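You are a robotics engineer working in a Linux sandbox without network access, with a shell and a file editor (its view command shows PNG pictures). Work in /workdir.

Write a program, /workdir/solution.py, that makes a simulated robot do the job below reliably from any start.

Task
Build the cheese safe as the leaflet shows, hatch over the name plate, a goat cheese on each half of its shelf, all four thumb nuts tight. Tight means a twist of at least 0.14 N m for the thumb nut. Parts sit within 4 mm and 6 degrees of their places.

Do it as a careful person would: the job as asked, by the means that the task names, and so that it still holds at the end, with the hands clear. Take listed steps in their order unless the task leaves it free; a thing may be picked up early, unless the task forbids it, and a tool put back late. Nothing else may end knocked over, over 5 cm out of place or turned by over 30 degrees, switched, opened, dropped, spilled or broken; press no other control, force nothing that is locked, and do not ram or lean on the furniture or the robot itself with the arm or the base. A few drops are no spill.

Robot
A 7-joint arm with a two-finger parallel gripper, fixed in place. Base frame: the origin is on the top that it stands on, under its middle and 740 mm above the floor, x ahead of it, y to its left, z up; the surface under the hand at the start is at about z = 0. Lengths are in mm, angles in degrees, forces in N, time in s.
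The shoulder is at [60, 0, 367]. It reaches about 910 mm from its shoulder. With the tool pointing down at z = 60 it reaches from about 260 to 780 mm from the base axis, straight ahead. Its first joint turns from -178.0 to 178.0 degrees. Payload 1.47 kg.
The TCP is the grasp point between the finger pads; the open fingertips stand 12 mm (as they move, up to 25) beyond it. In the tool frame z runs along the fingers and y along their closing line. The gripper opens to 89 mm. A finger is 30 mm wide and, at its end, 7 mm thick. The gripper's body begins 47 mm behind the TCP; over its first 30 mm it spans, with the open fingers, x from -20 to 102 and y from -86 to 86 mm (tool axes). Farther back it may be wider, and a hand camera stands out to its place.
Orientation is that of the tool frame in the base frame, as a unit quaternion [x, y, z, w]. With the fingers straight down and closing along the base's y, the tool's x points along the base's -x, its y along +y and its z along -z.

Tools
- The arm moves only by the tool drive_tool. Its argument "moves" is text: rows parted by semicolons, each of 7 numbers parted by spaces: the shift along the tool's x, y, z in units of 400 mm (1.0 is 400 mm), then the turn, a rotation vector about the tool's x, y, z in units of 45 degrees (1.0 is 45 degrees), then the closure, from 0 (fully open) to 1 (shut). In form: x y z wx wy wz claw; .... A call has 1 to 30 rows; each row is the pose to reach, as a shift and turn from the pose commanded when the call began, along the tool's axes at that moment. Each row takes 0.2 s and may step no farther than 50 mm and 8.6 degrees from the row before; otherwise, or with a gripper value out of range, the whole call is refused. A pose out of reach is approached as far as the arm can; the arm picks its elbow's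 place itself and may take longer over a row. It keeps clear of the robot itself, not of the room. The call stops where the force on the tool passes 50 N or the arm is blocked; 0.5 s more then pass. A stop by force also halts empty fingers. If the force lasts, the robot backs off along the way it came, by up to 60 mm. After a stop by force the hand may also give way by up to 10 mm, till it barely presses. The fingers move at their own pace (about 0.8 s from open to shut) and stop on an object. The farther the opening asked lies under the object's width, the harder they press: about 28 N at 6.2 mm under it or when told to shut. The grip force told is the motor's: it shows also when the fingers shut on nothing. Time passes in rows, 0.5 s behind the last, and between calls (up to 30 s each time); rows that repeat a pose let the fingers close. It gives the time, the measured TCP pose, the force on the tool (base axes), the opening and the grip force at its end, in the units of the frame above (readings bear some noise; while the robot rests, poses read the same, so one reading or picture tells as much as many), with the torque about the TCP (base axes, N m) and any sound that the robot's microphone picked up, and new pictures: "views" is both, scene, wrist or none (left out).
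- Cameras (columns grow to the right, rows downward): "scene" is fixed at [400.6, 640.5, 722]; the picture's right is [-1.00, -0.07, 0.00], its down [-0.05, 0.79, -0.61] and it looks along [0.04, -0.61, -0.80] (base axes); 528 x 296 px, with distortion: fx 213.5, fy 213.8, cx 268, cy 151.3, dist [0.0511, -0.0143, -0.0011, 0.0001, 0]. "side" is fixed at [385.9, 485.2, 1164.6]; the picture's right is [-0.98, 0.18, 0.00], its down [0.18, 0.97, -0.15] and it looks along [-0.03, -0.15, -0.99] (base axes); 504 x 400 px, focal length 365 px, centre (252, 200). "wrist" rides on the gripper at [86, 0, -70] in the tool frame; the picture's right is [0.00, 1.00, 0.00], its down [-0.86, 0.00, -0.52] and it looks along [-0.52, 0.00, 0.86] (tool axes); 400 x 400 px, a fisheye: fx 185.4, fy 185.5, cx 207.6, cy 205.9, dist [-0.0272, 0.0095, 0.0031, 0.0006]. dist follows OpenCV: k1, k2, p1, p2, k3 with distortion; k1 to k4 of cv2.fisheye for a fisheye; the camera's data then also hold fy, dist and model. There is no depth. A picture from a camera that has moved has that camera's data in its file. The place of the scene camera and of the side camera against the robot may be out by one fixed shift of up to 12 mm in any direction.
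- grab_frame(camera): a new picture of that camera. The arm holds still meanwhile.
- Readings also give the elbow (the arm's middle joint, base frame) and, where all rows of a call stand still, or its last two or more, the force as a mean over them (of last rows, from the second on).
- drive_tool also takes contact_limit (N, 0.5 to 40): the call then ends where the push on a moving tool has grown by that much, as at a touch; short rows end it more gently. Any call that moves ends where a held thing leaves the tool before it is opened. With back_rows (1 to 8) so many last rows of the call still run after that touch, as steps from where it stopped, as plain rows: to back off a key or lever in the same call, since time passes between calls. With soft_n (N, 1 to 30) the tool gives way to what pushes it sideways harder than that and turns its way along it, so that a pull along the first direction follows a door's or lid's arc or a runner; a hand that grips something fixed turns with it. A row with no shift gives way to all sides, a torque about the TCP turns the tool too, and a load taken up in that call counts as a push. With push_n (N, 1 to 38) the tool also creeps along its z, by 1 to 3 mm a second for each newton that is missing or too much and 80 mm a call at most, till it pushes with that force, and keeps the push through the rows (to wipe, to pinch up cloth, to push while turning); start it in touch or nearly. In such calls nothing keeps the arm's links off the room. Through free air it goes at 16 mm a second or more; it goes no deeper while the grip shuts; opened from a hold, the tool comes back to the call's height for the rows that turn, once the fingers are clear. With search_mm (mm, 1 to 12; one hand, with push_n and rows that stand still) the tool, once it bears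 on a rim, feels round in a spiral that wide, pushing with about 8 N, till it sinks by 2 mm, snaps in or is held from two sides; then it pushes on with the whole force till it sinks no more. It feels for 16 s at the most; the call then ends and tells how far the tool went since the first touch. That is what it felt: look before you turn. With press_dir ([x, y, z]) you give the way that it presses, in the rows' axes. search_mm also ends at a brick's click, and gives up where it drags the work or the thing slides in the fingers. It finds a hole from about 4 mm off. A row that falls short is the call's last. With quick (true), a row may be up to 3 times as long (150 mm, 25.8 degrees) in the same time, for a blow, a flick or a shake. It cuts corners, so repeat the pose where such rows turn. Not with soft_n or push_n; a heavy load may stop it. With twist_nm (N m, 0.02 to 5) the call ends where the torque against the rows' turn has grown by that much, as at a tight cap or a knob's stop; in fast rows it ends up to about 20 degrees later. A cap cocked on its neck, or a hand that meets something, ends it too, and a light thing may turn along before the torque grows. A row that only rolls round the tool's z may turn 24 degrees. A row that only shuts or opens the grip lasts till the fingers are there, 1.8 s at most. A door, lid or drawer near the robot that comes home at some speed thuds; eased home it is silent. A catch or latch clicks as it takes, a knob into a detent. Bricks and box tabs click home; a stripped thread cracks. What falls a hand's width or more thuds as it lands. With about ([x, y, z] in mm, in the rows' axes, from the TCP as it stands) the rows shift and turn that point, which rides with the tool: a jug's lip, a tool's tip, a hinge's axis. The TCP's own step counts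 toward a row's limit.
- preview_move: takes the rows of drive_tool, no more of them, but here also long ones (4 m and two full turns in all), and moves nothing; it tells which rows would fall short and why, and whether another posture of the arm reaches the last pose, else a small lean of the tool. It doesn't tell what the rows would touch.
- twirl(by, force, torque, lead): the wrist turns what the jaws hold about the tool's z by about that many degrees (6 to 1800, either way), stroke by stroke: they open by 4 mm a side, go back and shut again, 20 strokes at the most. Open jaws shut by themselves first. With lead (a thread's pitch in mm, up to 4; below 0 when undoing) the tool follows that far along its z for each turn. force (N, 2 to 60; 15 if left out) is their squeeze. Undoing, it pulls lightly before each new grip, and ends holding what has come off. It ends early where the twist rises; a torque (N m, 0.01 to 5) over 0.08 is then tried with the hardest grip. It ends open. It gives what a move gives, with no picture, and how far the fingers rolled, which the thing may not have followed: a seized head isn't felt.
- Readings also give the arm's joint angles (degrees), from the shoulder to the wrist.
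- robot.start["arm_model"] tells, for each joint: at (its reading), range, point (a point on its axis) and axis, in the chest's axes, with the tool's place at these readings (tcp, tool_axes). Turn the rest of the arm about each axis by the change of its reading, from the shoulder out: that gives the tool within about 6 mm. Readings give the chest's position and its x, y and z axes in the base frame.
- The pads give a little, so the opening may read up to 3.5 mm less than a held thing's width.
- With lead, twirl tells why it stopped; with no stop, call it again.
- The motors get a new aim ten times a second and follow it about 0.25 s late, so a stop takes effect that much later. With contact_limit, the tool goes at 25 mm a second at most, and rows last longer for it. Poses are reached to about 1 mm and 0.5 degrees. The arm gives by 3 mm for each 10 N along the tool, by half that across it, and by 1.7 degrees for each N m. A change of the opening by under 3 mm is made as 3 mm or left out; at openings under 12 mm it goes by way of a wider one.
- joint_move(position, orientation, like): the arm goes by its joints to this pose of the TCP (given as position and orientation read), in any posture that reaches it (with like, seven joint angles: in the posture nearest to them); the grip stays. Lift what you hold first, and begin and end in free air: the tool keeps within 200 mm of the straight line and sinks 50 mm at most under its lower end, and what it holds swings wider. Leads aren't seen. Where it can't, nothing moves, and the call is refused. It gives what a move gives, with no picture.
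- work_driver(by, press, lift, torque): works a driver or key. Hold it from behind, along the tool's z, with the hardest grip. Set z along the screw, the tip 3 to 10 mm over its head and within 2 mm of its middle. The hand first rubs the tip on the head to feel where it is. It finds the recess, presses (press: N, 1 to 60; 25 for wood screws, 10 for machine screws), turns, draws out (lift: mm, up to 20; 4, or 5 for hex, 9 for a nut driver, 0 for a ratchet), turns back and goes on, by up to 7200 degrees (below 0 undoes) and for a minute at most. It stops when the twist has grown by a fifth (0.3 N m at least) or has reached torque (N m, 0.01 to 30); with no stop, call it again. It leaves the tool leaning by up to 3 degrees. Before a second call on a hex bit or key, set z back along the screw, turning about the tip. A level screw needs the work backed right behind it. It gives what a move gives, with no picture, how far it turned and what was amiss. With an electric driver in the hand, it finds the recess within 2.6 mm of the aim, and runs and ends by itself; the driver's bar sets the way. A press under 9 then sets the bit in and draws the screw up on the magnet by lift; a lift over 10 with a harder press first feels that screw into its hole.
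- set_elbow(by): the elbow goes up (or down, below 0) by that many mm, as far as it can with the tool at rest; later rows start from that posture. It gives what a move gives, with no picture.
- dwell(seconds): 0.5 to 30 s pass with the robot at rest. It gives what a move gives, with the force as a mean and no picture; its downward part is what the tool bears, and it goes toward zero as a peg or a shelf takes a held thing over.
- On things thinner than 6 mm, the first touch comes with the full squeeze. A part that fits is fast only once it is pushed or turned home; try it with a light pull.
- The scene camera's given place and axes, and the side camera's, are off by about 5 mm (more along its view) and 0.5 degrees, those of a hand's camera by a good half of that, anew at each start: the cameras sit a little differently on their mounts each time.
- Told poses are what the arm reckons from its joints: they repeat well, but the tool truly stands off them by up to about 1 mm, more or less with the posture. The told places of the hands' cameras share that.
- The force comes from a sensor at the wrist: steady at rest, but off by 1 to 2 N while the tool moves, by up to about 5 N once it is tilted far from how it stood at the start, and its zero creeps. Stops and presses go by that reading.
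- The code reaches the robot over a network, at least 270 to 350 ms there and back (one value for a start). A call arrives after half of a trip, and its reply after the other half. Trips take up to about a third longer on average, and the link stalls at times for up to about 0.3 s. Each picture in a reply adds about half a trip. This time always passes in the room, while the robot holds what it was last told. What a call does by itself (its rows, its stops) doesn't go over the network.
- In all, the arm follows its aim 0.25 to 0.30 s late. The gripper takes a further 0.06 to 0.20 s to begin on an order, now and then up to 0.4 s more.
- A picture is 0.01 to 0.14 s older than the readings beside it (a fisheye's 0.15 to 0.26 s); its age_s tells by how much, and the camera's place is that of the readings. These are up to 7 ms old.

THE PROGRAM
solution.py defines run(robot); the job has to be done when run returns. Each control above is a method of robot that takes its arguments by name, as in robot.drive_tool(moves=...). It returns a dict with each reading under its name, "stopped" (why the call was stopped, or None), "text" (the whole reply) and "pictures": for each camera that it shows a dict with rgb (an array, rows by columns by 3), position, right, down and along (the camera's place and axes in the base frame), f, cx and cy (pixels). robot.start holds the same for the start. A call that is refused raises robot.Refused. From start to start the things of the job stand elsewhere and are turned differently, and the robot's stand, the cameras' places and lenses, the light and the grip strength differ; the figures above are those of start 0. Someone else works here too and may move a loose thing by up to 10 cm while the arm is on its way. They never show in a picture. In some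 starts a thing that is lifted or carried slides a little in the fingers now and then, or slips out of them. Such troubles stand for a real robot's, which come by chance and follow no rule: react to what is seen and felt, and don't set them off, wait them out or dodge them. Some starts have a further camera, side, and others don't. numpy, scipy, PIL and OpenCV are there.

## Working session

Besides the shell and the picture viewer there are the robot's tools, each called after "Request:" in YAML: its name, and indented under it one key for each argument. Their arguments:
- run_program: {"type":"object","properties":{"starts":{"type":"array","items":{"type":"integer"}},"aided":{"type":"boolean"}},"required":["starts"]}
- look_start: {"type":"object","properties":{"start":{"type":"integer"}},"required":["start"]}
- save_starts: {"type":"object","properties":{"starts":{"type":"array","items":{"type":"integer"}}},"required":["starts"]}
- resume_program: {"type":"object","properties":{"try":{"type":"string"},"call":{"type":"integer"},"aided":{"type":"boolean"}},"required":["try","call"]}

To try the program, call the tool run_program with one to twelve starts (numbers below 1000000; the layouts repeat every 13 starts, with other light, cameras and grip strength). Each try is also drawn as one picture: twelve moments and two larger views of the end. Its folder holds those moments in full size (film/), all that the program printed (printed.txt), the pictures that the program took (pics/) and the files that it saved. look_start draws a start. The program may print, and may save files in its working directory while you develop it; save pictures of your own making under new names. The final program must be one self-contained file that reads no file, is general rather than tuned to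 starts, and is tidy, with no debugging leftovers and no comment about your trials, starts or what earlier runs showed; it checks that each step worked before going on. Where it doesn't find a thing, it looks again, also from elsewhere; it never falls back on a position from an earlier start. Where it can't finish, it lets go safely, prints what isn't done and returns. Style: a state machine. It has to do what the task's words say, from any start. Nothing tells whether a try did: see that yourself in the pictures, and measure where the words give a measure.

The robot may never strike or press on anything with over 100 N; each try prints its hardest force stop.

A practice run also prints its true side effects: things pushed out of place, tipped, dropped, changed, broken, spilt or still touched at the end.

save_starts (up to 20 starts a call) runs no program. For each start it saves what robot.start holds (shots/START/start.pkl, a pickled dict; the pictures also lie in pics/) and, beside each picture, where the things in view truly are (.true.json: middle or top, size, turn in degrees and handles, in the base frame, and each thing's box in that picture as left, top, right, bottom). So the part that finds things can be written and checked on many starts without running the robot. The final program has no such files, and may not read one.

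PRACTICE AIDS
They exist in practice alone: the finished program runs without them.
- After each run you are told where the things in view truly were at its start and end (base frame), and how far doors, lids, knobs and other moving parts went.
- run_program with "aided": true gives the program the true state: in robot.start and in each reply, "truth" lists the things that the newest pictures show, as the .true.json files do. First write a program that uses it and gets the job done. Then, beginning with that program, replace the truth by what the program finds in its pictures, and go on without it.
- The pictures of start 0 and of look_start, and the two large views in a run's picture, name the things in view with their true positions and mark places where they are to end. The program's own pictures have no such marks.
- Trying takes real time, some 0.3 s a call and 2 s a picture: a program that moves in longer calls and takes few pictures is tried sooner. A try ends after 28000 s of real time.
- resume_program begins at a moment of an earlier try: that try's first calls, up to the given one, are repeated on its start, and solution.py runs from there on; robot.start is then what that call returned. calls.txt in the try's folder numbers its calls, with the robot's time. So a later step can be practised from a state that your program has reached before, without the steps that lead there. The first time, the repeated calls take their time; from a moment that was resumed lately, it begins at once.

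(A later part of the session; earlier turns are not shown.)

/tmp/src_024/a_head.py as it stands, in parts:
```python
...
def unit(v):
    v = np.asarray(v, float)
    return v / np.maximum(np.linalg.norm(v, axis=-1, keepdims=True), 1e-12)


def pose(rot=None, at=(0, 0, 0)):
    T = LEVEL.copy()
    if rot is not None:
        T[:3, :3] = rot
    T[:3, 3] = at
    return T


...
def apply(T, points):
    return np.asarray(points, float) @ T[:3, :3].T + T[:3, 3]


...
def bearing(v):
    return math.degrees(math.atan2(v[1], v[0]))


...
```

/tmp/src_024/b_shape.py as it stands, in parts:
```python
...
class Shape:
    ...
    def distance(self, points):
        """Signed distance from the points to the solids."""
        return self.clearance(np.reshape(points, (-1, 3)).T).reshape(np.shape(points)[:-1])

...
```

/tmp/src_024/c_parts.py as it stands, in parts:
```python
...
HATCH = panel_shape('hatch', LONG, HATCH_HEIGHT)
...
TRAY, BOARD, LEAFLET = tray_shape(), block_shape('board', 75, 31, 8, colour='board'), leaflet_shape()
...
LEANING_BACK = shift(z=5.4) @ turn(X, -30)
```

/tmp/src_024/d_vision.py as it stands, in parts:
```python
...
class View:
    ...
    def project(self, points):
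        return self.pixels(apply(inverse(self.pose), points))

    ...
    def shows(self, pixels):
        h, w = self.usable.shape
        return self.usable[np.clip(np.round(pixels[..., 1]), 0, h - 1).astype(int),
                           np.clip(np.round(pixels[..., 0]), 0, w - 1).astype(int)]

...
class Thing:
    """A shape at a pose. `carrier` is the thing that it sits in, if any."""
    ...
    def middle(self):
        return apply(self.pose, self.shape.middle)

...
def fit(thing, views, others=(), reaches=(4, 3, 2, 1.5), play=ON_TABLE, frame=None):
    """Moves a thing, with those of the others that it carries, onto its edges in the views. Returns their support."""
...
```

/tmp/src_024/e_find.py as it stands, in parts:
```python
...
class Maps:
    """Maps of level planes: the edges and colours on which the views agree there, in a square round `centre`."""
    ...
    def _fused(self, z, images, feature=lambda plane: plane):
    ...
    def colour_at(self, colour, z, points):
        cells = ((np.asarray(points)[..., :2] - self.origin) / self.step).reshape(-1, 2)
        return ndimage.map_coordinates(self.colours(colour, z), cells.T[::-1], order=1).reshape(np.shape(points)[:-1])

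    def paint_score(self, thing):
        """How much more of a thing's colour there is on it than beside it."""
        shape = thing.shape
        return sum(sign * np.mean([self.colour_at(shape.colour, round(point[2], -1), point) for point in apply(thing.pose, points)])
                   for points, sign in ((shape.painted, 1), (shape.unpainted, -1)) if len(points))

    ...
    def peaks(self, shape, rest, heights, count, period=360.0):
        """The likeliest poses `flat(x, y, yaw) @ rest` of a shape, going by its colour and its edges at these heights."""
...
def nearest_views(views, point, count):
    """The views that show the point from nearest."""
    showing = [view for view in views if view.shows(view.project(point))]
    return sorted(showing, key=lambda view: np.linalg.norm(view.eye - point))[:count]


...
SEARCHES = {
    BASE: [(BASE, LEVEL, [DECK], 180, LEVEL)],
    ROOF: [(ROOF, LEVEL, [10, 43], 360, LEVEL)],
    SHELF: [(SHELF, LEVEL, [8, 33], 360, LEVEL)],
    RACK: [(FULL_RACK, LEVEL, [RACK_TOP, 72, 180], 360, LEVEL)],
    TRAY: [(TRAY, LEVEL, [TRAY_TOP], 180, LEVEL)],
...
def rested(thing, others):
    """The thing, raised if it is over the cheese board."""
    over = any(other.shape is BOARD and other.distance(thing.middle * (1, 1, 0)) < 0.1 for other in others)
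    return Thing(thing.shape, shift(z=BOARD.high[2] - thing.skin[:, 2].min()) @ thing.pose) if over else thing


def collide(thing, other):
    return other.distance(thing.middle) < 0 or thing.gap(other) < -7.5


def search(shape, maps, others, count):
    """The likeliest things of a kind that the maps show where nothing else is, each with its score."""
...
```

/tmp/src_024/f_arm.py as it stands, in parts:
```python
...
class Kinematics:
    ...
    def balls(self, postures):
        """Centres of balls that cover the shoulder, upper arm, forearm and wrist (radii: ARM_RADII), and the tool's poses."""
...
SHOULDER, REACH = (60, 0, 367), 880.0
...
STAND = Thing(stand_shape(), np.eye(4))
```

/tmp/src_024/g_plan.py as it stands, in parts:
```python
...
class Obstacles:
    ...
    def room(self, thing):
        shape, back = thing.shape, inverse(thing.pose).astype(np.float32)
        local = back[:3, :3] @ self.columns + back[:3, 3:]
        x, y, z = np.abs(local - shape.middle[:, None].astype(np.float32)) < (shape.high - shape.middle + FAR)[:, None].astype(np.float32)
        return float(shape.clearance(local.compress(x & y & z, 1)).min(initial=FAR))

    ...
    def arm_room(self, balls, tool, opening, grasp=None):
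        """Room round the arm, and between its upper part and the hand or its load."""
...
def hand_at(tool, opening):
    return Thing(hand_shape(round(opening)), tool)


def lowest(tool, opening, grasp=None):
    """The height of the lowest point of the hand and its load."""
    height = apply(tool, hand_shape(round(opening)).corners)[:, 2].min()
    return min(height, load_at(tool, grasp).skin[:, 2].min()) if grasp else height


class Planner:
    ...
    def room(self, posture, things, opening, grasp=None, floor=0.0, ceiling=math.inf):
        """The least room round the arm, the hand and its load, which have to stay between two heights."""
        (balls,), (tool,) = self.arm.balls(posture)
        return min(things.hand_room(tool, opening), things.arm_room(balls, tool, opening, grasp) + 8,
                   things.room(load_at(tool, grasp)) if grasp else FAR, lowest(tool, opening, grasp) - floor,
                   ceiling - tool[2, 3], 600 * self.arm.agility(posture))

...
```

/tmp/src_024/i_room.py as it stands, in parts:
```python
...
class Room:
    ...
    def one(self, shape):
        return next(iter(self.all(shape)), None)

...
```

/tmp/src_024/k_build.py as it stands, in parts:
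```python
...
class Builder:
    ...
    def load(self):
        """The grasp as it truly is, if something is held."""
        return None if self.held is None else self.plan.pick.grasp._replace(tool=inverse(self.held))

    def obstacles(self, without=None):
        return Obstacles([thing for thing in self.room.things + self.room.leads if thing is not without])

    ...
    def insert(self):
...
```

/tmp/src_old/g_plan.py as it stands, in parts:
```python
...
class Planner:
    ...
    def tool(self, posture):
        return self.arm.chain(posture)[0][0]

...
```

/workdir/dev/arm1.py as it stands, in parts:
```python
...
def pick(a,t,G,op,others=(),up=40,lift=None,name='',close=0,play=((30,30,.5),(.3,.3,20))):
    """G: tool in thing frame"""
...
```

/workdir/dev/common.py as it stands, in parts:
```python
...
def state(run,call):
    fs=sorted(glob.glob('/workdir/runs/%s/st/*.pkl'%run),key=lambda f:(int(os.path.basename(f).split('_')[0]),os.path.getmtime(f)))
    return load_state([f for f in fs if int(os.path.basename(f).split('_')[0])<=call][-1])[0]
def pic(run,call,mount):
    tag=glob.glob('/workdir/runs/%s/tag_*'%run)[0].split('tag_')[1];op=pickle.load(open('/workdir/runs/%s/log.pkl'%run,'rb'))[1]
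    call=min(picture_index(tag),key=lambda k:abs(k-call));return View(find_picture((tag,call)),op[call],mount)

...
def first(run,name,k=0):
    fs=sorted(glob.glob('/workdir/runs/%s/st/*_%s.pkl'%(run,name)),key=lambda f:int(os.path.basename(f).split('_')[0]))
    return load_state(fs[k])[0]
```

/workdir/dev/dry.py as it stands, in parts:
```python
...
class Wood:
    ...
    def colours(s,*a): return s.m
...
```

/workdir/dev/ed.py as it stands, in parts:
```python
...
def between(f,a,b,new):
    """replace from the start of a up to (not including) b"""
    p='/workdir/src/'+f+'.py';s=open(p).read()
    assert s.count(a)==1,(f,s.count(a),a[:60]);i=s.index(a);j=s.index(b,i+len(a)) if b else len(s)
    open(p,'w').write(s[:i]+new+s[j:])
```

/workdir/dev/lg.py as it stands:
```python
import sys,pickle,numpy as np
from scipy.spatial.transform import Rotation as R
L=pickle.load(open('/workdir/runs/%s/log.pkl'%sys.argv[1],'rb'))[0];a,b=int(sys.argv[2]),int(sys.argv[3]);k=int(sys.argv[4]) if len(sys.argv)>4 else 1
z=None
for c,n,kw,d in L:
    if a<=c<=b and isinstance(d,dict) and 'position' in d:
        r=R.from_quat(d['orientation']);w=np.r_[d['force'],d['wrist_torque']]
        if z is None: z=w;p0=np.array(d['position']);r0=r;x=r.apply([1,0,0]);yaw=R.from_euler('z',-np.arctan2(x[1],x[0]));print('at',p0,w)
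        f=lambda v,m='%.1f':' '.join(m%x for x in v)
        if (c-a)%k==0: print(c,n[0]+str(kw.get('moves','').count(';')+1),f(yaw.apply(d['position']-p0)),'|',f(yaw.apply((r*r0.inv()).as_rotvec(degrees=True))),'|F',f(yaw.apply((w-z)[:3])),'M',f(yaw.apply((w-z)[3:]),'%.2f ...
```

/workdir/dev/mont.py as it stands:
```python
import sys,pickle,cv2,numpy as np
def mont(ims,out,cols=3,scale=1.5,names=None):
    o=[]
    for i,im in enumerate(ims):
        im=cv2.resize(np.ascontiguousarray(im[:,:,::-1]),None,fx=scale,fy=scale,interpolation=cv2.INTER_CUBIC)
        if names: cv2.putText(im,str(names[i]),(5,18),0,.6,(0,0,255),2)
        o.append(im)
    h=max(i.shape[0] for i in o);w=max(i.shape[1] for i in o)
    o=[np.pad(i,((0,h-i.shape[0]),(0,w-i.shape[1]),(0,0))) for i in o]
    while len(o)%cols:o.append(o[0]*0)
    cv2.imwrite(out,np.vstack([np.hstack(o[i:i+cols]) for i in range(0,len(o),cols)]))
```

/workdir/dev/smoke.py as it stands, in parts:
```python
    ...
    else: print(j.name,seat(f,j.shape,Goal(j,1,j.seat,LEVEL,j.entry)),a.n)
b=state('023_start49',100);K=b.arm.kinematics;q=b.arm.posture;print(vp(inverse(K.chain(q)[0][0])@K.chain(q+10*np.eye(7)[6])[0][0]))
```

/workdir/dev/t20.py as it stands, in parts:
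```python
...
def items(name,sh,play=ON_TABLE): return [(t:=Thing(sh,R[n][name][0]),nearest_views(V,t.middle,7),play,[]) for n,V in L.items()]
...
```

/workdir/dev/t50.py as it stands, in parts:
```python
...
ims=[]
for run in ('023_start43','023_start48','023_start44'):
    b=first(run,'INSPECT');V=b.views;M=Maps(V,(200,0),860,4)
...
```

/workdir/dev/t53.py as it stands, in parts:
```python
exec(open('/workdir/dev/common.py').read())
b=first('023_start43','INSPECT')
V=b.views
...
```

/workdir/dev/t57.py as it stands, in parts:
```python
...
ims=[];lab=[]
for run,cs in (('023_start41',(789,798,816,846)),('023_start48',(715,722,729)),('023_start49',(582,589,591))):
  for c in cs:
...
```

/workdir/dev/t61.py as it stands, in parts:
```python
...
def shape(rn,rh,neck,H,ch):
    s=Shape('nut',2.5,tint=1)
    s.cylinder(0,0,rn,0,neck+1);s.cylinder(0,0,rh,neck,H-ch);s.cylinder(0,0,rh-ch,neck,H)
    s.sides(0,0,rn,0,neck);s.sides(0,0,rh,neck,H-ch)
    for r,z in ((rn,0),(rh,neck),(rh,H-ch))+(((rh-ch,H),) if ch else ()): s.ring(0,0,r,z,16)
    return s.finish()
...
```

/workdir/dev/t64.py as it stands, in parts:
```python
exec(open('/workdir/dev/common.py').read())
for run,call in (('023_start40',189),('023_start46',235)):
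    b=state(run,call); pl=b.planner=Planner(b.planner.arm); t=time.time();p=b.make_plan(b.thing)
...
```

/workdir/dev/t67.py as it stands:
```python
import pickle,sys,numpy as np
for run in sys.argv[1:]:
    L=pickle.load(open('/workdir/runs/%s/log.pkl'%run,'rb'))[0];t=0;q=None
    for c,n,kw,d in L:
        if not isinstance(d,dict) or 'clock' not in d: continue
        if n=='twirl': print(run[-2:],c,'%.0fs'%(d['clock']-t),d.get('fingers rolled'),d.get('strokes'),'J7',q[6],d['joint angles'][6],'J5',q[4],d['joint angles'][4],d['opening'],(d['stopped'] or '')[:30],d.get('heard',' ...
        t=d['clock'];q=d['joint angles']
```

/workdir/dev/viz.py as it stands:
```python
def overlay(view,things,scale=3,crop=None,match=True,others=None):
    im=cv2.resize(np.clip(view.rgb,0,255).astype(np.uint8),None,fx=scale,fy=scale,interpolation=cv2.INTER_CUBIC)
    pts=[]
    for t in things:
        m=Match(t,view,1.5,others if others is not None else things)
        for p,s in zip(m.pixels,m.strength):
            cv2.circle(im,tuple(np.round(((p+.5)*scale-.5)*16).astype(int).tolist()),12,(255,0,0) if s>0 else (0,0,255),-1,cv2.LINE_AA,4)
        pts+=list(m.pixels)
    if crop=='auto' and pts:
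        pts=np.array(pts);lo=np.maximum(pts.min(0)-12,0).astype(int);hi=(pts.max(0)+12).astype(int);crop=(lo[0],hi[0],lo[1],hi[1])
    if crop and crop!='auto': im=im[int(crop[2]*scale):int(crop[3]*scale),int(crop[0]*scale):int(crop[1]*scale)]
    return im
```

View /workdir/runs/024_start56/film/00_0s.png

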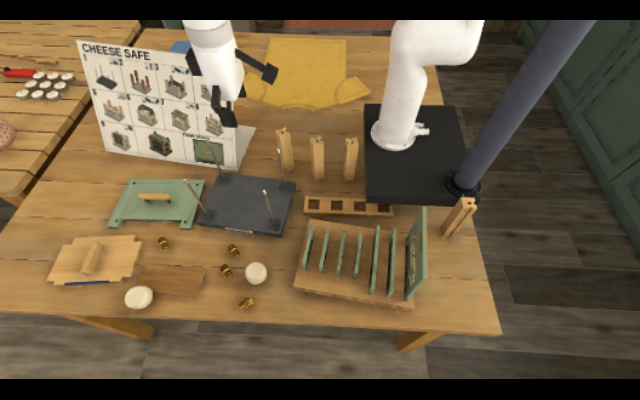

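```bash
cd /workdir; sed -n 1,18p dev/common.py; sed -n 41,56p dev/common.py; cat > /tmp/a.py <<'E'
exec(open('/workdir/dev/common.py').read())
ims=[]
for run in ('024_start56','024_start61'):
    b=first(run,'INSPECT');views=b.views
    maps=Maps(views,(200,0),860,4)
    others=[t for t in b.room.things if t.shape not in (LEAFLET,BOARD)]
    for sc,t in maps.peaks(LEAFLET,LEANING_BACK,[5,267],8,360):
        print(run,round(sc,2),t.pose[:2,3].round(),round(bearing(t.pose[:3,0])),[o.shape.name for o in others if collide(t,o)])
    for z in (5,140,267):
        ims.append((np.dstack([maps.colours('paper',z)]*3)*255).clip(0,255).astype(np.uint8)[::-1])
mont(ims,'/workdir/v/a.png',3,1.0)
E
python /tmp/a.py
```

```text
import sys,pickle,glob,json,time; sys.path.insert(0,'/workdir/dev')
from mont import mont
import os
for f in sorted(glob.glob('/workdir/src/*.py'))+['/workdir/dev/viz.py','/workdir/dev/hook.py']: exec(compile(open(f).read(),f,'exec'))
np.set_printoptions(precision=2,suppress=True,linewidth=160)
def survey(n):
    f=glob.glob(f'/workdir/runs/00[67]_start{n}/log.pkl')[0]; L=[l for l in pickle.load(open(f,'rb')) if l['name'][0]=='s']
    mount=np.eye(4); T={}
    for l in L:
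        for t in l['truth']: T[(t['name'],tuple(t['centre']))]=t
    return [View(l['cam'],l['opening'],mount) for l in L],list(T.values())
def state(run,call):
    fs=sorted(glob.glob('/workdir/runs/%s/st/*.pkl'%run),key=lambda f:(int(os.path.basename(f).split('_')[0]),os.path.getmtime(f)))
    return load_state([f for f in fs if int(os.path.basename(f).split('_')[0])<=call][-1])[0]
def pic(run,call,mount):
    tag=glob.glob('/workdir/runs/%s/tag_*'%run)[0].split('tag_')[1];op=pickle.load(open('/workdir/runs/%s/log.pkl'%run,'rb'))[1]
    call=min(picture_index(tag),key=lambda k:abs(k-call));return View(find_picture((tag,call)),op[call],mount)

def plan_view(K,c,half=260,px=520,extra=()):
    im=np.full((px,px,3),255,np.uint8);s=px/2/half
    P=np.vstack([k.skin for k in K+[STAND]]);P=P[np.argsort(P[:,2])]
    col=cv2.applyColorMap(np.clip(P[:,2]*1.3,0,255).astype(np.uint8)[:,None],cv2.COLORMAP_JET)[:,0,::-1]
    def uv(p): return (int((p[0]-c[0])*s+px/2),int(px/2-(p[1]-c[1])*s))
    for p,k in zip(P,col): cv2.circle(im,uv(p),1,k.tolist(),-1)
    for E in extra:
        for p in E: cv2.circle(im,uv(p),1,(0,0,0),-1)
    return im
def first(run,name,k=0):
    fs=sorted(glob.glob('/workdir/runs/%s/st/*_%s.pkl'%(run,name)),key=lambda f:int(os.path.basename(f).split('_')[0]))
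    return load_state(fs[k])[0]
024_start56 0.65 [ 518. -694.] 0 []
024_start56 0.64 [ 474. -694.] 0 []
024_start56 0.64 [ 502. -694.] 0 []
024_start56 0.64 [ 458. -694.] 0 []
024_start56 0.64 [722.  50.] 173 []
024_start56 0.64 [ 438. -694.] 0 []
024_start56 0.57 [658.  58.] 173 []
024_start56 0.57 [798.  38.] 173 []
024_start61 0.61 [ 598. -238.] -92 []
024_start61 0.61 [ 598. -458.] -89 []
024_start61 0.6 [ 598. -302.] -92 []
024_start61 0.6 [ 598. -286.] -92 []
024_start61 0.6 [ 598. -502.] -89 []
024_start61 0.6 [ 598. -518.] -89 []
024_start61 0.59 [ 598. -190.] -92 []
024_start61 0.58 [ 598. -410.] -89 []
```

View /workdir/v/a.png

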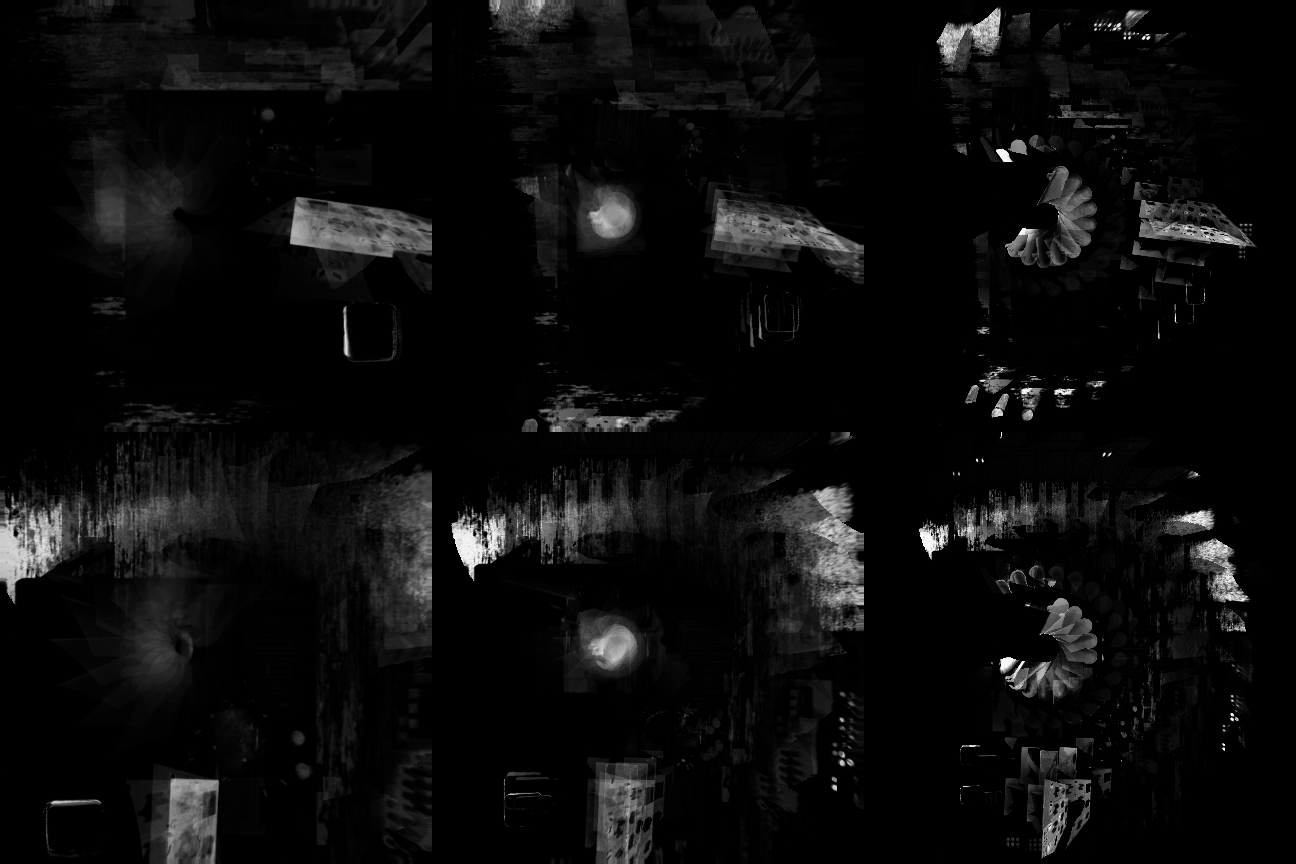

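View /workdir/runs/024_start61/film/00_0s.png

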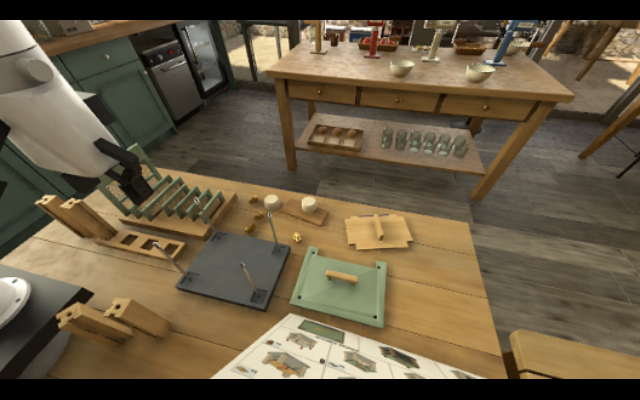

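```bash
cd /workdir; cat > dev/t71.py <<'E'
# leaflet candidates in all layouts
exec(open('/workdir/dev/common.py').read())
RUNS=['024_start52','023_start40','024_start54','024_start55','024_start56','024_start57','024_start58','024_start59','024_start60','024_start61','024_start62','024_start63','024_start64','023_start43','023_start48','023_start39','023_start44','023_start49']
ims=[]
for run in RUNS[int(sys.argv[1])::2]:
    b=first(run,'INSPECT');views=b.views
    maps=Maps(views,(200,0),860,4)
    others=[t for t in b.room.things if t.shape not in (LEAFLET,BOARD)]
    on=lambda t:np.mean([maps.colour_at('paper',round(p[2],-1),p) for p in apply(t.pose,LEAFLET.painted)])
    C=[(sc,t) for sc,t in maps.peaks(LEAFLET,LEANING_BACK,[5,267],400,360) if not any(collide(t,o) for o in others)]
    C=sorted(C,key=lambda p:-p[0]-on(p[1]))[:5];out=[]
    for sc,t in C:
        f=fit(t,nearest_views(views,t.middle,6),others,(6,4,3,2))
        out.append((sc+f+maps.paint_score(t)+on(t),'%s %d sc%.2f f%.2f p%.2f on%.2f'%(t.pose[:2,3].round(),bearing(t.pose[:3,0]),sc,f,maps.paint_score(t),on(t))))
    out.sort(reverse=True);print(run[-7:],' | '.join(o[1] for o in out[:2]),flush=True)
    rgb=np.dstack([maps._fused(0,(v.rgb[...,k] for v in views)) for k in range(3)]).clip(0,255).astype(np.uint8)[::-1]
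    cv2.imwrite('/tmp/top_%02d.png'%RUNS.index(run),rgb[:,:,::-1])
E
export OMP_NUM_THREADS=1; (python dev/t71.py 0 > /tmp/o0 &  python dev/t71.py 1 > /tmp/o1; wait); cat /tmp/o0 /tmp/o1; python - <<'E'
import sys;sys.path.insert(0,'/workdir/dev')
from mont import mont
import cv2
mont([cv2.imread('/tmp/top_%02d.png'%i)[:,:,::-1] for i in range(13)],'/workdir/v/a.png',5,0.85,list(range(13)))
E
```

```text
start52 [586.  14.] -169 sc0.90 f0.91 p0.45 on0.52 | [632.  23.] -169 sc0.76 f0.63 p0.28 on0.43
start54 [ 486. -366.] 130 sc0.76 f0.91 p0.37 on0.40 | [ 526. -415.] 129 sc0.59 f0.64 p0.22 on0.34
start56 [727.  50.] 172 sc0.64 f0.85 p0.31 on0.38 | [658.  59.] 172 sc0.57 f0.47 p0.27 on0.39
start58 [ 539. -337.] 150 sc0.92 f0.94 p0.55 on0.59 | [ 571. -356.] 150 sc0.79 f0.70 p0.37 on0.53
start60 [ 573. -379.] 135 sc0.80 f0.91 p0.47 on0.58 | [ 618. -422.] 136 sc0.66 f0.63 p0.35 on0.48
start62 [771.  63.] 176 sc0.90 f0.89 p0.55 on0.63 | [834.  58.] 176 sc0.75 f0.56 p0.40 on0.58
start64 [ 534. -345.] 125 sc0.69 f0.91 p0.20 on0.26 | [ 492. -286.] 125 sc0.62 f0.59 p0.18 on0.25
start48 [ 203. -739.] 87 sc0.70 f0.75 p0.33 on0.37 | [ 204. -690.] 88 sc0.64 f0.50 p0.38 on0.42
start44 [ 124. -527.] 89 sc0.83 f0.91 p0.44 on0.46 | [ 123. -584.] 89 sc0.68 f0.60 p0.27 on0.39
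start40 [ 510. -339.] 144 sc0.79 f0.90 p0.41 on0.48 | [ 546. -364.] 144 sc0.67 f0.68 p0.30 on0.43
start55 [ 509. -346.] 129 sc0.73 f0.81 p0.41 on0.45 | [ 544. -388.] 129 sc0.58 f0.58 p0.29 on0.43
start57 [ 126. -526.] 89 sc0.89 f0.91 p0.57 on0.59 | [ 127. -453.] 89 sc0.74 f0.60 p0.37 on0.53
start59 [ 530. -339.] 136 sc0.74 f0.82 p0.52 on0.57 | [ 557. -365.] 136 sc0.60 f0.64 p0.31 on0.51
start61 [ 202. -741.] 87 sc0.56 f0.79 p0.19 on0.25 | [ 202. -749.] 87 sc0.53 f0.75 p0.22 on0.27
start63 [ 529. -391.] 142 sc0.76 f0.78 p0.55 on0.59 | [ 577. -430.] 142 sc0.66 f0.56 p0.37 on0.52
start43 [727.  51.] 172 sc0.66 f0.87 p0.33 on0.41 | [765.  46.] 172 sc0.61 f0.68 p0.24 on0.36
start39 [586.  14.] -169 sc0.85 f0.91 p0.39 on0.46 | [627.  22.] -169 sc0.75 f0.67 p0.26 on0.38
start49 [771.  61.] 176 sc0.81 f0.87 p0.53 on0.62 | [840.  56.] 176 sc0.66 f0.60 p0.30 on0.49
```

View /workdir/v/a.png

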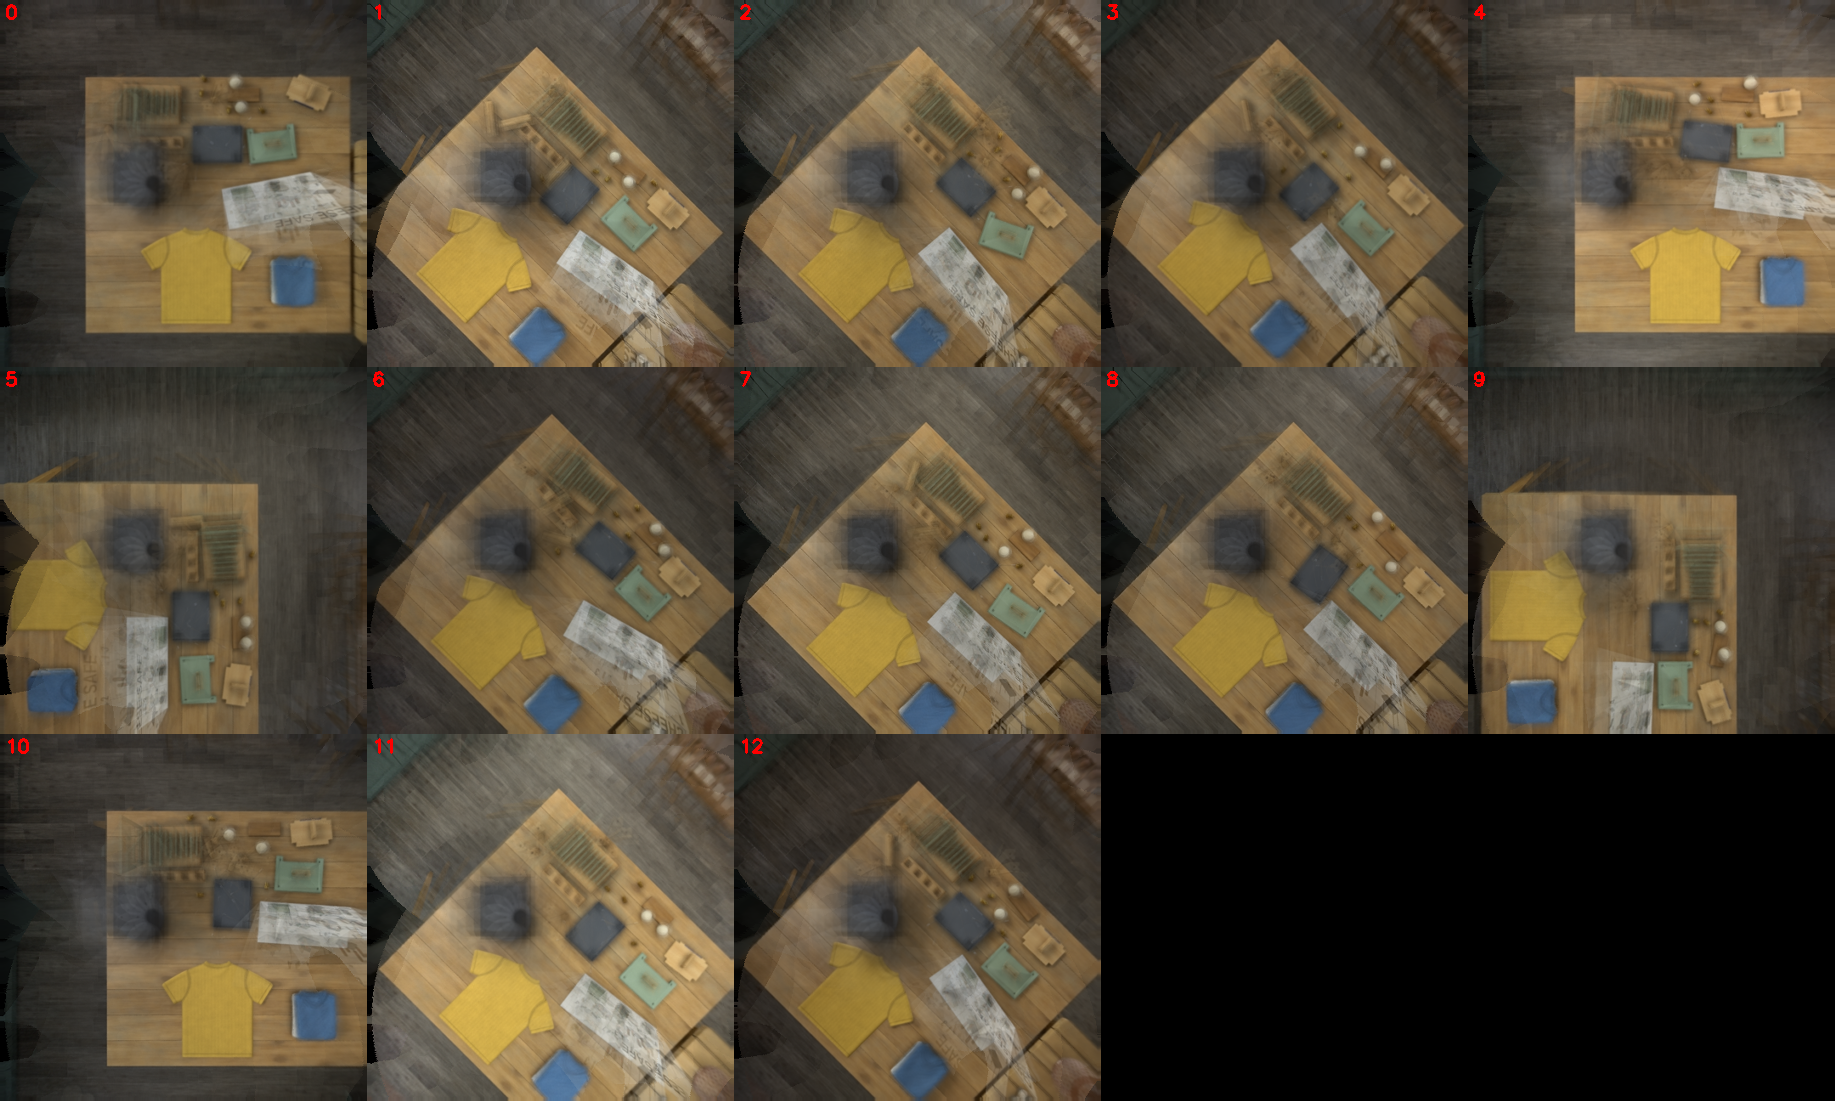

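```bash
cd /workdir; python dev/lg.py 024_start56 346 350 | cut -c1-130; python dev/lg.py 024_start56 362 367 | cut -c1-130; cat > /tmp/a.py <<'E'
exec(open('/workdir/dev/common.py').read())
ims=[]
for c in (331,347):
    b=state('024_start56',c);v=pic('024_start56',c,b.arm.mount);t=b.thing;g=b.plan.pick.grasp;tool=t.pose@g.tool
    print(tool.round(2)[:3],[(o.shape.name,round(hand_at(tool,g.opening).distance(o.skin).min(),1)) for o in b.room.things+[STAND] if hand_at(tool,g.opening).distance(o.skin).min()<30],lowest(tool,g.opening),b.obstacles(t).arm_room(b.arm.kinematics.balls(b.plan.pick.empty.posture)[0][0],tool,46))
    ims.append(v.rgb.clip(0,255).astype(np.uint8))
mont(ims,'/workdir/v/a.png',2,1.4)
E
python /tmp/a.py; grep -c "fingers met" runs/02[34]_*/trace.txt | grep -v ":0"
```

```text
at [417.   63.7  70.4] [ 0.1  -0.3  -1.2   0.06  0.05 -0.03]
346 d10 0.0 0.0 0.0 | 0.0 0.0 0.0 |F 0.0 0.0 0.0 M 0.00 0.00 0.00 45.9 
348 d1 -0.8 -1.4 -3.2 | -0.5 -0.2 -0.5 |F 0.2 0.1 0.7 M -0.03 -0.01 0.01 45.9 
349 d9 -9.8 -0.5 -28.4 | -0.6 -1.0 -0.1 |F 0.2 -0.1 0.5 M 0.00 -0.01 0.01 45.9 stopped in row 9: the force on
350 d1 -9.6 -0.2 -28.2 | -0.7 -0.5 -0.5 |F -0.0 0.8 1.2 M -0.01 -0.09 0.10 45.9 
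at [416.9  63.1  70.8] [ 0.   -0.2  -1.1   0.03  0.06 -0.02]
362 d10 0.0 0.0 0.0 | 0.0 0.0 0.0 |F 0.0 0.0 0.0 M 0.00 0.00 0.00 45.9 
364 d1 -0.5 0.1 -4.3 | -0.6 -0.2 -0.0 |F 0.8 0.0 0.8 M 0.01 0.05 0.00 45.9 
365 d9 -12.8 1.4 -37.3 | -0.7 -0.9 0.2 |F 0.6 1.4 3.5 M -0.04 -0.28 0.18 45.9 
366 d1 -14.0 0.5 -37.8 | -0.7 -0.5 -0.3 |F -0.0 0.2 0.0 M 0.00 -0.06 0.03 30.0 
367 d1 -13.1 0.5 -37.7 | -0.7 -0.5 -0.3 |F 0.2 0.4 0.1 M 0.03 -0.02 0.06 30.0 
[[  0.92  -0.19  -0.33 403.87]
 [ -0.17  -0.98   0.08  66.69]
 [ -0.34  -0.01  -0.94  33.03]] [('base', np.float64(10.2)), ('post', np.float64(27.8)), ('post', np.float64(8.0))] 6.804189240185128 137.81439765902434
[[  0.92  -0.19  -0.33 403.73]
 [ -0.17  -0.98   0.08  66.59]
 [ -0.34  -0.02  -0.94  32.96]] [('base', np.float64(10.3)), ('post', np.float64(27.7)), ('post', np.float64(8.0))] 6.458663967339639 137.68534322898063
runs/024_start56/trace.txt:2
runs/024_start61/trace.txt:1
```

```bash
cd /workdir; cat > /tmp/a.py <<'E'
exec(open('/workdir/dev/common.py').read())
ims=[]
for run in ('024_start63','024_start58','024_start59'):
    b=first(run,'INSPECT');h=b.room.one(HATCH);p=apply(h.pose,(0,0,160))
    for side in (-1,1):
        V=[v for v in b.views if v.shows(v.project(p))]
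        v=max(V,key=lambda v:side*unit(v.eye-p)@h.pose[:3,1]/np.linalg.norm(v.eye-p)**0.7)
        u=v.project(p).astype(int);im=np.pad(v.rgb.clip(0,255).astype(np.uint8),((60,60),(60,60),(0,0)))[u[1]:u[1]+120,u[0]:u[0]+120]
        ims.append(im)
mont(ims,'/workdir/v/a.png',6,2.2,['-y','+y']*3)
E
python /tmp/a.py; python - <<'E'
import pickle
L=pickle.load(open('/workdir/runs/024_start63/log.pkl','rb'))[0]
G=[(c,d['truth']) for c,n,kw,d in L if isinstance(d,dict) and d.get('truth')]
for c,T in (G[3],G[-1]): print(c,[(t['name'],t['centre'],t['yaw']) for t in T if t['name'] in('sliding hatch','slate base','notched roof','divided shelf')])
E
tail -12 runs/024_start63/trace.txt | cut -c1-150
```

```text
4 [('slate base', [411.0, -65.0, 92.0], -133.0), ('sliding hatch', [276.0, 361.0, 93.0], -135.0), ('divided shelf', [828.0, -206.0, 17.0], 141.0), ('notched roof', [654.0, -297.0, 22.0], 137.0)]
1129 [('slate base', [411.0, -65.0, 92.0], -133.0), ('sliding hatch', [366.0, -23.0, 113.0], 47.0), ('divided shelf', [415.0, -69.0, 107.0], -134.0), ('notched roof', [412.0, -66.0, 187.0], -133.0)]
GRASP call 1019 t 1604 cpu 121
  [1023] last look 0.91 (0.2 0.1)
  [1026] grip 10.5 28.2 (0 -0.2 0.6 -0.08 0.07 0)
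CARRY call 1028 t 1623 cpu 121
  [1031] in hand 0.75 (0.28 0.04 -1.08 0.09 0.14 -0.06) 10.5 (0.75 0.65 0.58 0.64 0.6 0.49 0.39 0.53 0.53)
  [1031] carrier 0.83 (-0.85 -0.03 -0.29 -0.02 0 -0.19)
  [1033] in hand 0.74 (0.42 -0.08 -1.74 0.01 0.35 0.02) 10.5 (0.74 0.65 0.73 0.67 0.58 0.66 0.38 0.56 0.51)
  [1033] carrier 0.83 (0.11 -0.35 -0.37 -0.02 -0.01 0.11)
INSERT call 1034 t 1632 cpu 122
  [1128] rest True 3.1 (-1.1 -0.6 7.3)
  [1128] seat True height 3.1 (2.32 0.42 0.42 0.37 0.82 0.01) (-1.1 -0.6 7.3)
RELEASE call 1129 t 1758 cpu 122
```

View /workdir/v/a.png

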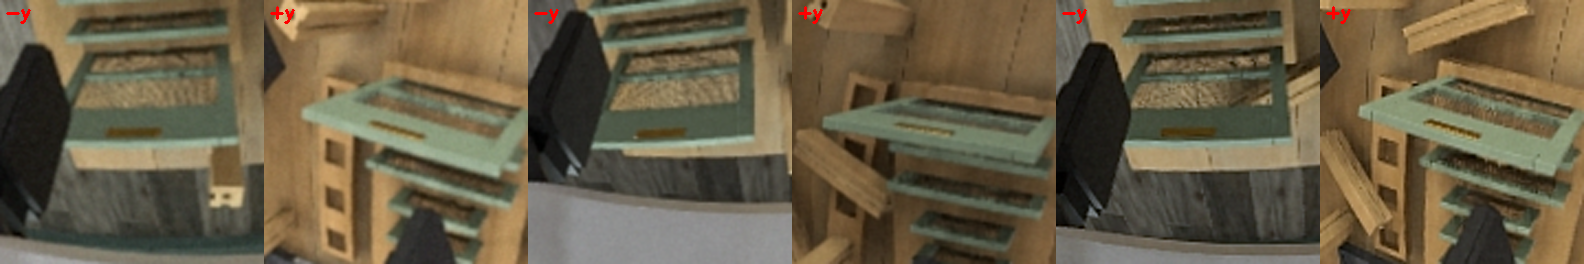

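```bash
cd /workdir; python - <<'E'
import pickle,collections,re
C=collections.Counter()
for s in (55,57,58,61,62,64):
    L=pickle.load(open('/workdir/runs/024_start%d/log.pkl'%s,'rb'))[0]
    for i,(c,n,kw,d) in enumerate(L):
        if n=='twirl':
            if not C: print({k:v for k,v in d.items() if k not in('text','truth')})
            C[re.sub(r'[\d.]+','#',str(d['stopped']))+' || '+re.sub(r'[\d.]+','#',' '.join(l for l in d['text'].split('\n')[12:] if not l.startswith(('chest','stops so','joints allow'))))[:330]]+=1
for k,v in C.items(): print(v,k)
E
awk '/^THREAD/{f=1} f{print} /^CHECK/{if(f)exit}' runs/024_start57/trace.txt | cut -c1-170 | head -40; python dev/t67.py 024_start55 | cut -c1-170 | head -24
```

```text
{'stopped': None, 'clock': 509.3, 'position': [425.7, -20.9, 209.2], 'orientation': [-0.161, 0.987, -0.007, 0.001], 'force': [0.5, -0.3, 0.1], 'mean force': [0.53, -0.28, 0.11], 'wrist_torque': [0.05, 0.08, 0.0], 'opening': 28.3, 'finger_force': 0.0, 'joint angles': [-13.3, -9.1, 10.4, 148.2, 1.4, 40.4, 157.4], 'elbow': [66.9, 7.9, 664.9], 'chest position': [0.1, -0.1, 367.1], 'chest axes': [[1.0, 0.0, 0.0], [0.0, 1.0, 0.0], [0.0, 0.0, 1.0]], 'fingers rolled': 1070.0, 'strokes': 7}
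29 None || fingers rolled: # strokes: #
20 the twist at the wrist rose to the torque asked for || fingers rolled: # strokes: # stopped: the twist at the wrist rose to the torque asked for
THREAD call 237 t 453 cpu 99
  [238] pull -0.2
  [265] nut at True 5.91 (0.5 0.71 2.6) (0 0) (-0.6 0.04) 15 315
  [267] pull 2
  [268] screw 5.76 (0.5 1.01 2.9) (-0.07 0.04 0.02) (-0.57 0.1) True
  [270] pull 1.8
  [271] screw 5.53 (1.3 0.71 3.1) (-0.02 0.01 0.02) (-0.44 0.17) True
  [273] pull 1.9
  [274] screw 5.12 (1.2 0.51 2.8) (-0.02 0.02 0.01) (-0.26 0.23) True
  [276] pull 2.2
  [277] screw 5.31 (1.99 0.71 4.5) (0.02 0.04 0.01) (-0.11 0.27) True
  [279] pull 2
  [280] screw 5.16 (2.19 1.21 4.9) (0 0.06 0.01) (0.09 0.29) True
  [282] pull 2.9
  [283] screw 4.72 (-0.3 0.41 3.1) (0.02 0.08 0.02) (0.42 0.47) True
  [285] pull 0.8
  [286] screw 4.27 (-1.71 -0.49 3.5) (0.09 0.1 0.02) (0.1 0.44) False
  [288] pull 2.7
  [289] screw 4.4 (-1.31 -0.29 3.7) (0.01 0.04 0.01) (-0.08 0.47) True
  [290] pull 2.7
TIGHTEN call 292 t 523 cpu 99
  [293] twirl (297.27 -400.67 207.8) (-18.6 12.2 -41.3 126.5 10.7 45.5 148) (-0.9 -0.2 0.1 0.02 -0.13 0) 3.51
  [294] stopped twirl the twist at the wrist rose to the torque asked for
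  [294] twirl (298.7 -401.48 206.1) (-5.4 16.1 -55 126.4 17.8 46.1 124.6) (-0.5 -0.1 -0.1 0.01 -0.08 0) 5.21
  [296] twist 18.7 (-0.4 -0.2 0.1 0 -0.01 0.23)
RELEASE call 296 t 654 cpu 99
CHECK call 298 t 657 cpu 99
55 266 69s 1070.0 7 J7 168.2 157.4 J5 -0.5 1.4 28.3  
55 267 72s 773.0 8 J7 157.4 -13.8 J5 1.4 -1.2 28.9 the twist at the wrist rose to 
55 433 61s 910.0 6 J7 146.8 157.9 J5 23.6 22.3 28.3  
55 434 75s 903.0 8 J7 157.9 13.7 J5 22.3 4.4 28.3 the twist at the wrist rose to 
55 568 70s 1120.0 7 J7 130.7 175.1 J5 37.4 32.8 28.9  
55 569 55s 671.0 6 J7 175.1 122.5 J5 32.8 20.0 28.3 the twist at the wrist rose to 
55 686 66s 470.0 8 J7 166.6 146.7 J5 169.0 175.4 28.3  
55 687 60s 361.0 7 J7 146.7 146.9 J5 175.4 175.3 28.3  
55 688 65s 360.0 8 J7 146.9 148.9 J5 175.3 174.7 28.3  
55 689 67s 421.0 8 J7 148.9 149.9 J5 174.7 174.6 28.3  
```

```bash
cd /workdir; grep -n "refused\|astray" runs/024_*/trace.txt | cut -c10-170 | head -40; grep -n "^[a-z]" runs/024_start62/trace.txt | cut -c1-140 | head -20
```

```text
start55/trace.txt:236:  [638] refused (12 -15 -8 139 57 19 50) (2 -27 -19 143 114 -11 105)
start58/trace.txt:107:  [293] refused (-45 13 -11 119 -59 -27 -58) (-46 13 -9 111 -28 12 19)
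start58/trace.txt:119:  [339] refused (-96 19 5 172 -35 -42 166) (-105 13 14 143 -20 -4 63)
start58/trace.txt:120:  [340] astray True (-122.9 15.5 27.9 138.7 -54.6 -0.1 91.2) (-105 13 14 143 -20 -4 63)
start59/trace.txt:44:  [154] refused (16 -66 -9 145 119 -61 -18) (14 -88 -12 148 95 -59 19)
start59/trace.txt:217:  [725] refused (-85 -26 -11 109 -8 92 -6) (-108 -45 -22 101 -22 122 -26)
start59/trace.txt:218:  [727] refused (-108 -45 -22 101 -22 122 -26) (-85 -31 -16 125 -3 95 7)
start62/trace.txt:163:  [449] refused (-109 18 64 169 1 -26 -105) (-119 39 69 170 2 -30 -93)
start62/trace.txt:164:  [451] refused (-119 39 69 170 2 -30 -93) (-129 59 73 172 4 -34 -81)
start62/trace.txt:165:  [452] astray True (-119.1 43.8 58.3 170.1 -27.4 -37.1 -50.4) (-129 59 73 172 4 -34 -81)
start62/trace.txt:166:  [453] refused (-119 44 58 170 -27 -37 -50) (-129 59 73 172 4 -34 -81)
start62/trace.txt:167:  [454] astray True (-119 43.6 58.4 170.1 -27.4 -37.1 -50.2) (-129 59 73 172 4 -34 -81)
start62/trace.txt:168:  [455] refused (-119 44 58 170 -27 -37 -50) (-129 59 73 172 4 -34 -81)
start62/trace.txt:169:  [456] astray True (-119 43.5 58.2 170.2 -27.5 -37.3 -50.2) (-129 59 73 172 4 -34 -81)
start62/trace.txt:170:  [458] refused (-138 56 81 164 8 -41 -91) (-129 59 73 172 4 -34 -81)
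start62/trace.txt:171:  [459] astray True (-94.9 30.9 34.2 166.7 -46 -48.3 -26) (-129 59 73 172 4 -34 -81)
154:grasp: stopped in row 5: the held thing left the tool; the commanded pose is now the measured one
172:grasp: the arm does not take up the planned posture
```

```bash
cd /workdir; python - <<'E'
import pickle,glob,re,collections,os
tot=collections.Counter()
for f in sorted(glob.glob('/workdir/runs/02[0-4]_*/trace.txt')):
    run=f.split('/')[-2];C=collections.Counter();ev=[];kind=None;n=0
    L=None
    for l in open(f):
        m=re.match(r' *\[(\d+)\] plan (post|shelf|roof|cheese|long screen|short screen|hatch|nut) ',l)
        if m: kind=m[2].split()[-1]
        if l.startswith('GRASP'): st='g'
        m=re.match(r' *\[(\d+)\] grip ([\d.]+) ([\d.]+)',l)
        if m: C[kind]+=1;n+=1;g=(int(m[1]),m[2],m[3])
        m=re.match(r' *\[(\d+)\] stopped (\w+) .*held thing left',l)
        if m:
            L=L or {c:d for c,n_,kw,d in pickle.load(open(f[:-9]+'log.pkl','rb'))[0]};c=int(m[1])
            ev.append('#%d %s %s z%.0f after %.0fs grip %s/%s'%(n,kind,m[2][:5],L[c]['position'][2],L[c]['clock']-L[g[0]]['clock'],g[1],g[2]))
        if 'do not hold' in l: ev.append('#%d %s nohold %s'%(n,kind,g[1]))
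    tot+=C
    if ev: print(run,dict(C),ev)
print(tot)
E
grep -h "!!" runs/02[0-4]_*/trace.txt | cut -c8-90 | sed 's/^[0-9]*\] //' | sort | uniq -c
```

```text
023_start39 {'post': 3, 'roof': 3, 'nut': 4, 'hatch': 1} ['#10 nut drive z117 after 3s grip 19.1/27.7']
023_start47 {'post': 4, 'roof': 3, 'nut': 1, 'hatch': 1} ['#8 nut drive z45 after 32s grip 19.6/27.9']
024_start56 {'post': 6, 'screen': 4} ['#4 post joint z370 after 9s grip 30/26.2', '#5 post joint z302 after 11s grip 30/26.1']
024_start58 {'nut': 10} ['#1 nut drive z251 after 7s grip 28.8/28.1']
024_start59 {'post': 6, 'screen': 3, 'shelf': 2, 'cheese': 2} ['#13 cheese nohold 48']
024_start61 {'nut': 11} ['#2 nut drive z94 after 3s grip 19.5/20.7']
024_start62 {'nut': 10} ['#5 nut drive z74 after 3s grip 18.9/28']
Counter({'nut': 88, 'post': 83, 'screen': 27, 'roof': 25, 'cheese': 8, 'shelf': 6, 'hatch': 5})
```

```bash
cd /workdir; cat dev/ed.py; cat > /tmp/e.py <<'E'
exec(open('/workdir/dev/ed.py').read())
# --- leaflet
between('e_find','def search(shape, maps','    return sorted(found, key=lambda pair: -pair[0])','''def search(shape, maps, others, count):
    """The likeliest things of a kind that the maps show where nothing else is, each with its score."""
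    def plausible(thing):
        return ((shape is LEAFLET or math.dist(thing.middle[:2], SHOULDER[:2]) < REACH)
                and (not len(shape.unpainted) or maps.paint_score(thing) > 0.06) and not any(collide(thing, other) for other in others))

    found = []
    for pattern, rest, heights, period, final in SEARCHES[shape]:
        guesses = ((score, rested(Thing(shape, peak.pose @ final), others)) for score, peak in maps.peaks(pattern, rest, heights, 400, period))
        found += itertools.islice((guess for guess in guesses if plausible(guess[1])), count)
''')
E
python /tmp/e.py; tail -22 src/e_find.py
```

```text
import sys
def sub(f,a,b,n=1):
    p='/workdir/src/'+f+'.py';s=open(p).read()
    assert s.count(a)>=1,(f,a[:60])
    assert n!=1 or s.count(a)==1,(f,'ambiguous',a[:60])
    open(p,'w').write(s.replace(a,b))
def between(f,a,b,new):
    """replace from the start of a up to (not including) b"""
    p='/workdir/src/'+f+'.py';s=open(p).read()
    assert s.count(a)==1,(f,s.count(a),a[:60]);i=s.index(a);j=s.index(b,i+len(a)) if b else len(s)
    open(p,'w').write(s[:i]+new+s[j:])
    """The thing, raised if it is over the cheese board."""
    over = any(other.shape is BOARD and other.distance(thing.middle * (1, 1, 0)) < 0.1 for other in others)
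    return Thing(thing.shape, shift(z=BOARD.high[2] - thing.skin[:, 2].min()) @ thing.pose) if over else thing


def collide(thing, other):
    return other.distance(thing.middle) < 0 or thing.gap(other) < -7.5


def search(shape, maps, others, count):
    """The likeliest things of a kind that the maps show where nothing else is, each with its score."""
    def plausible(thing):
        return ((shape is LEAFLET or math.dist(thing.middle[:2], SHOULDER[:2]) < REACH)
                and (not len(shape.unpainted) or maps.paint_score(thing) > 0.06) and not any(collide(thing, other) for other in others))

    found = []
    for pattern, rest, heights, period, final in SEARCHES[shape]:
        guesses = ((score, rested(Thing(shape, peak.pose @ final), others)) for score, peak in maps.peaks(pattern, rest, heights, 400, period))
        found += itertools.islice((guess for guess in guesses if plausible(guess[1])), count)
    return sorted(found, key=lambda pair: -pair[0])
```

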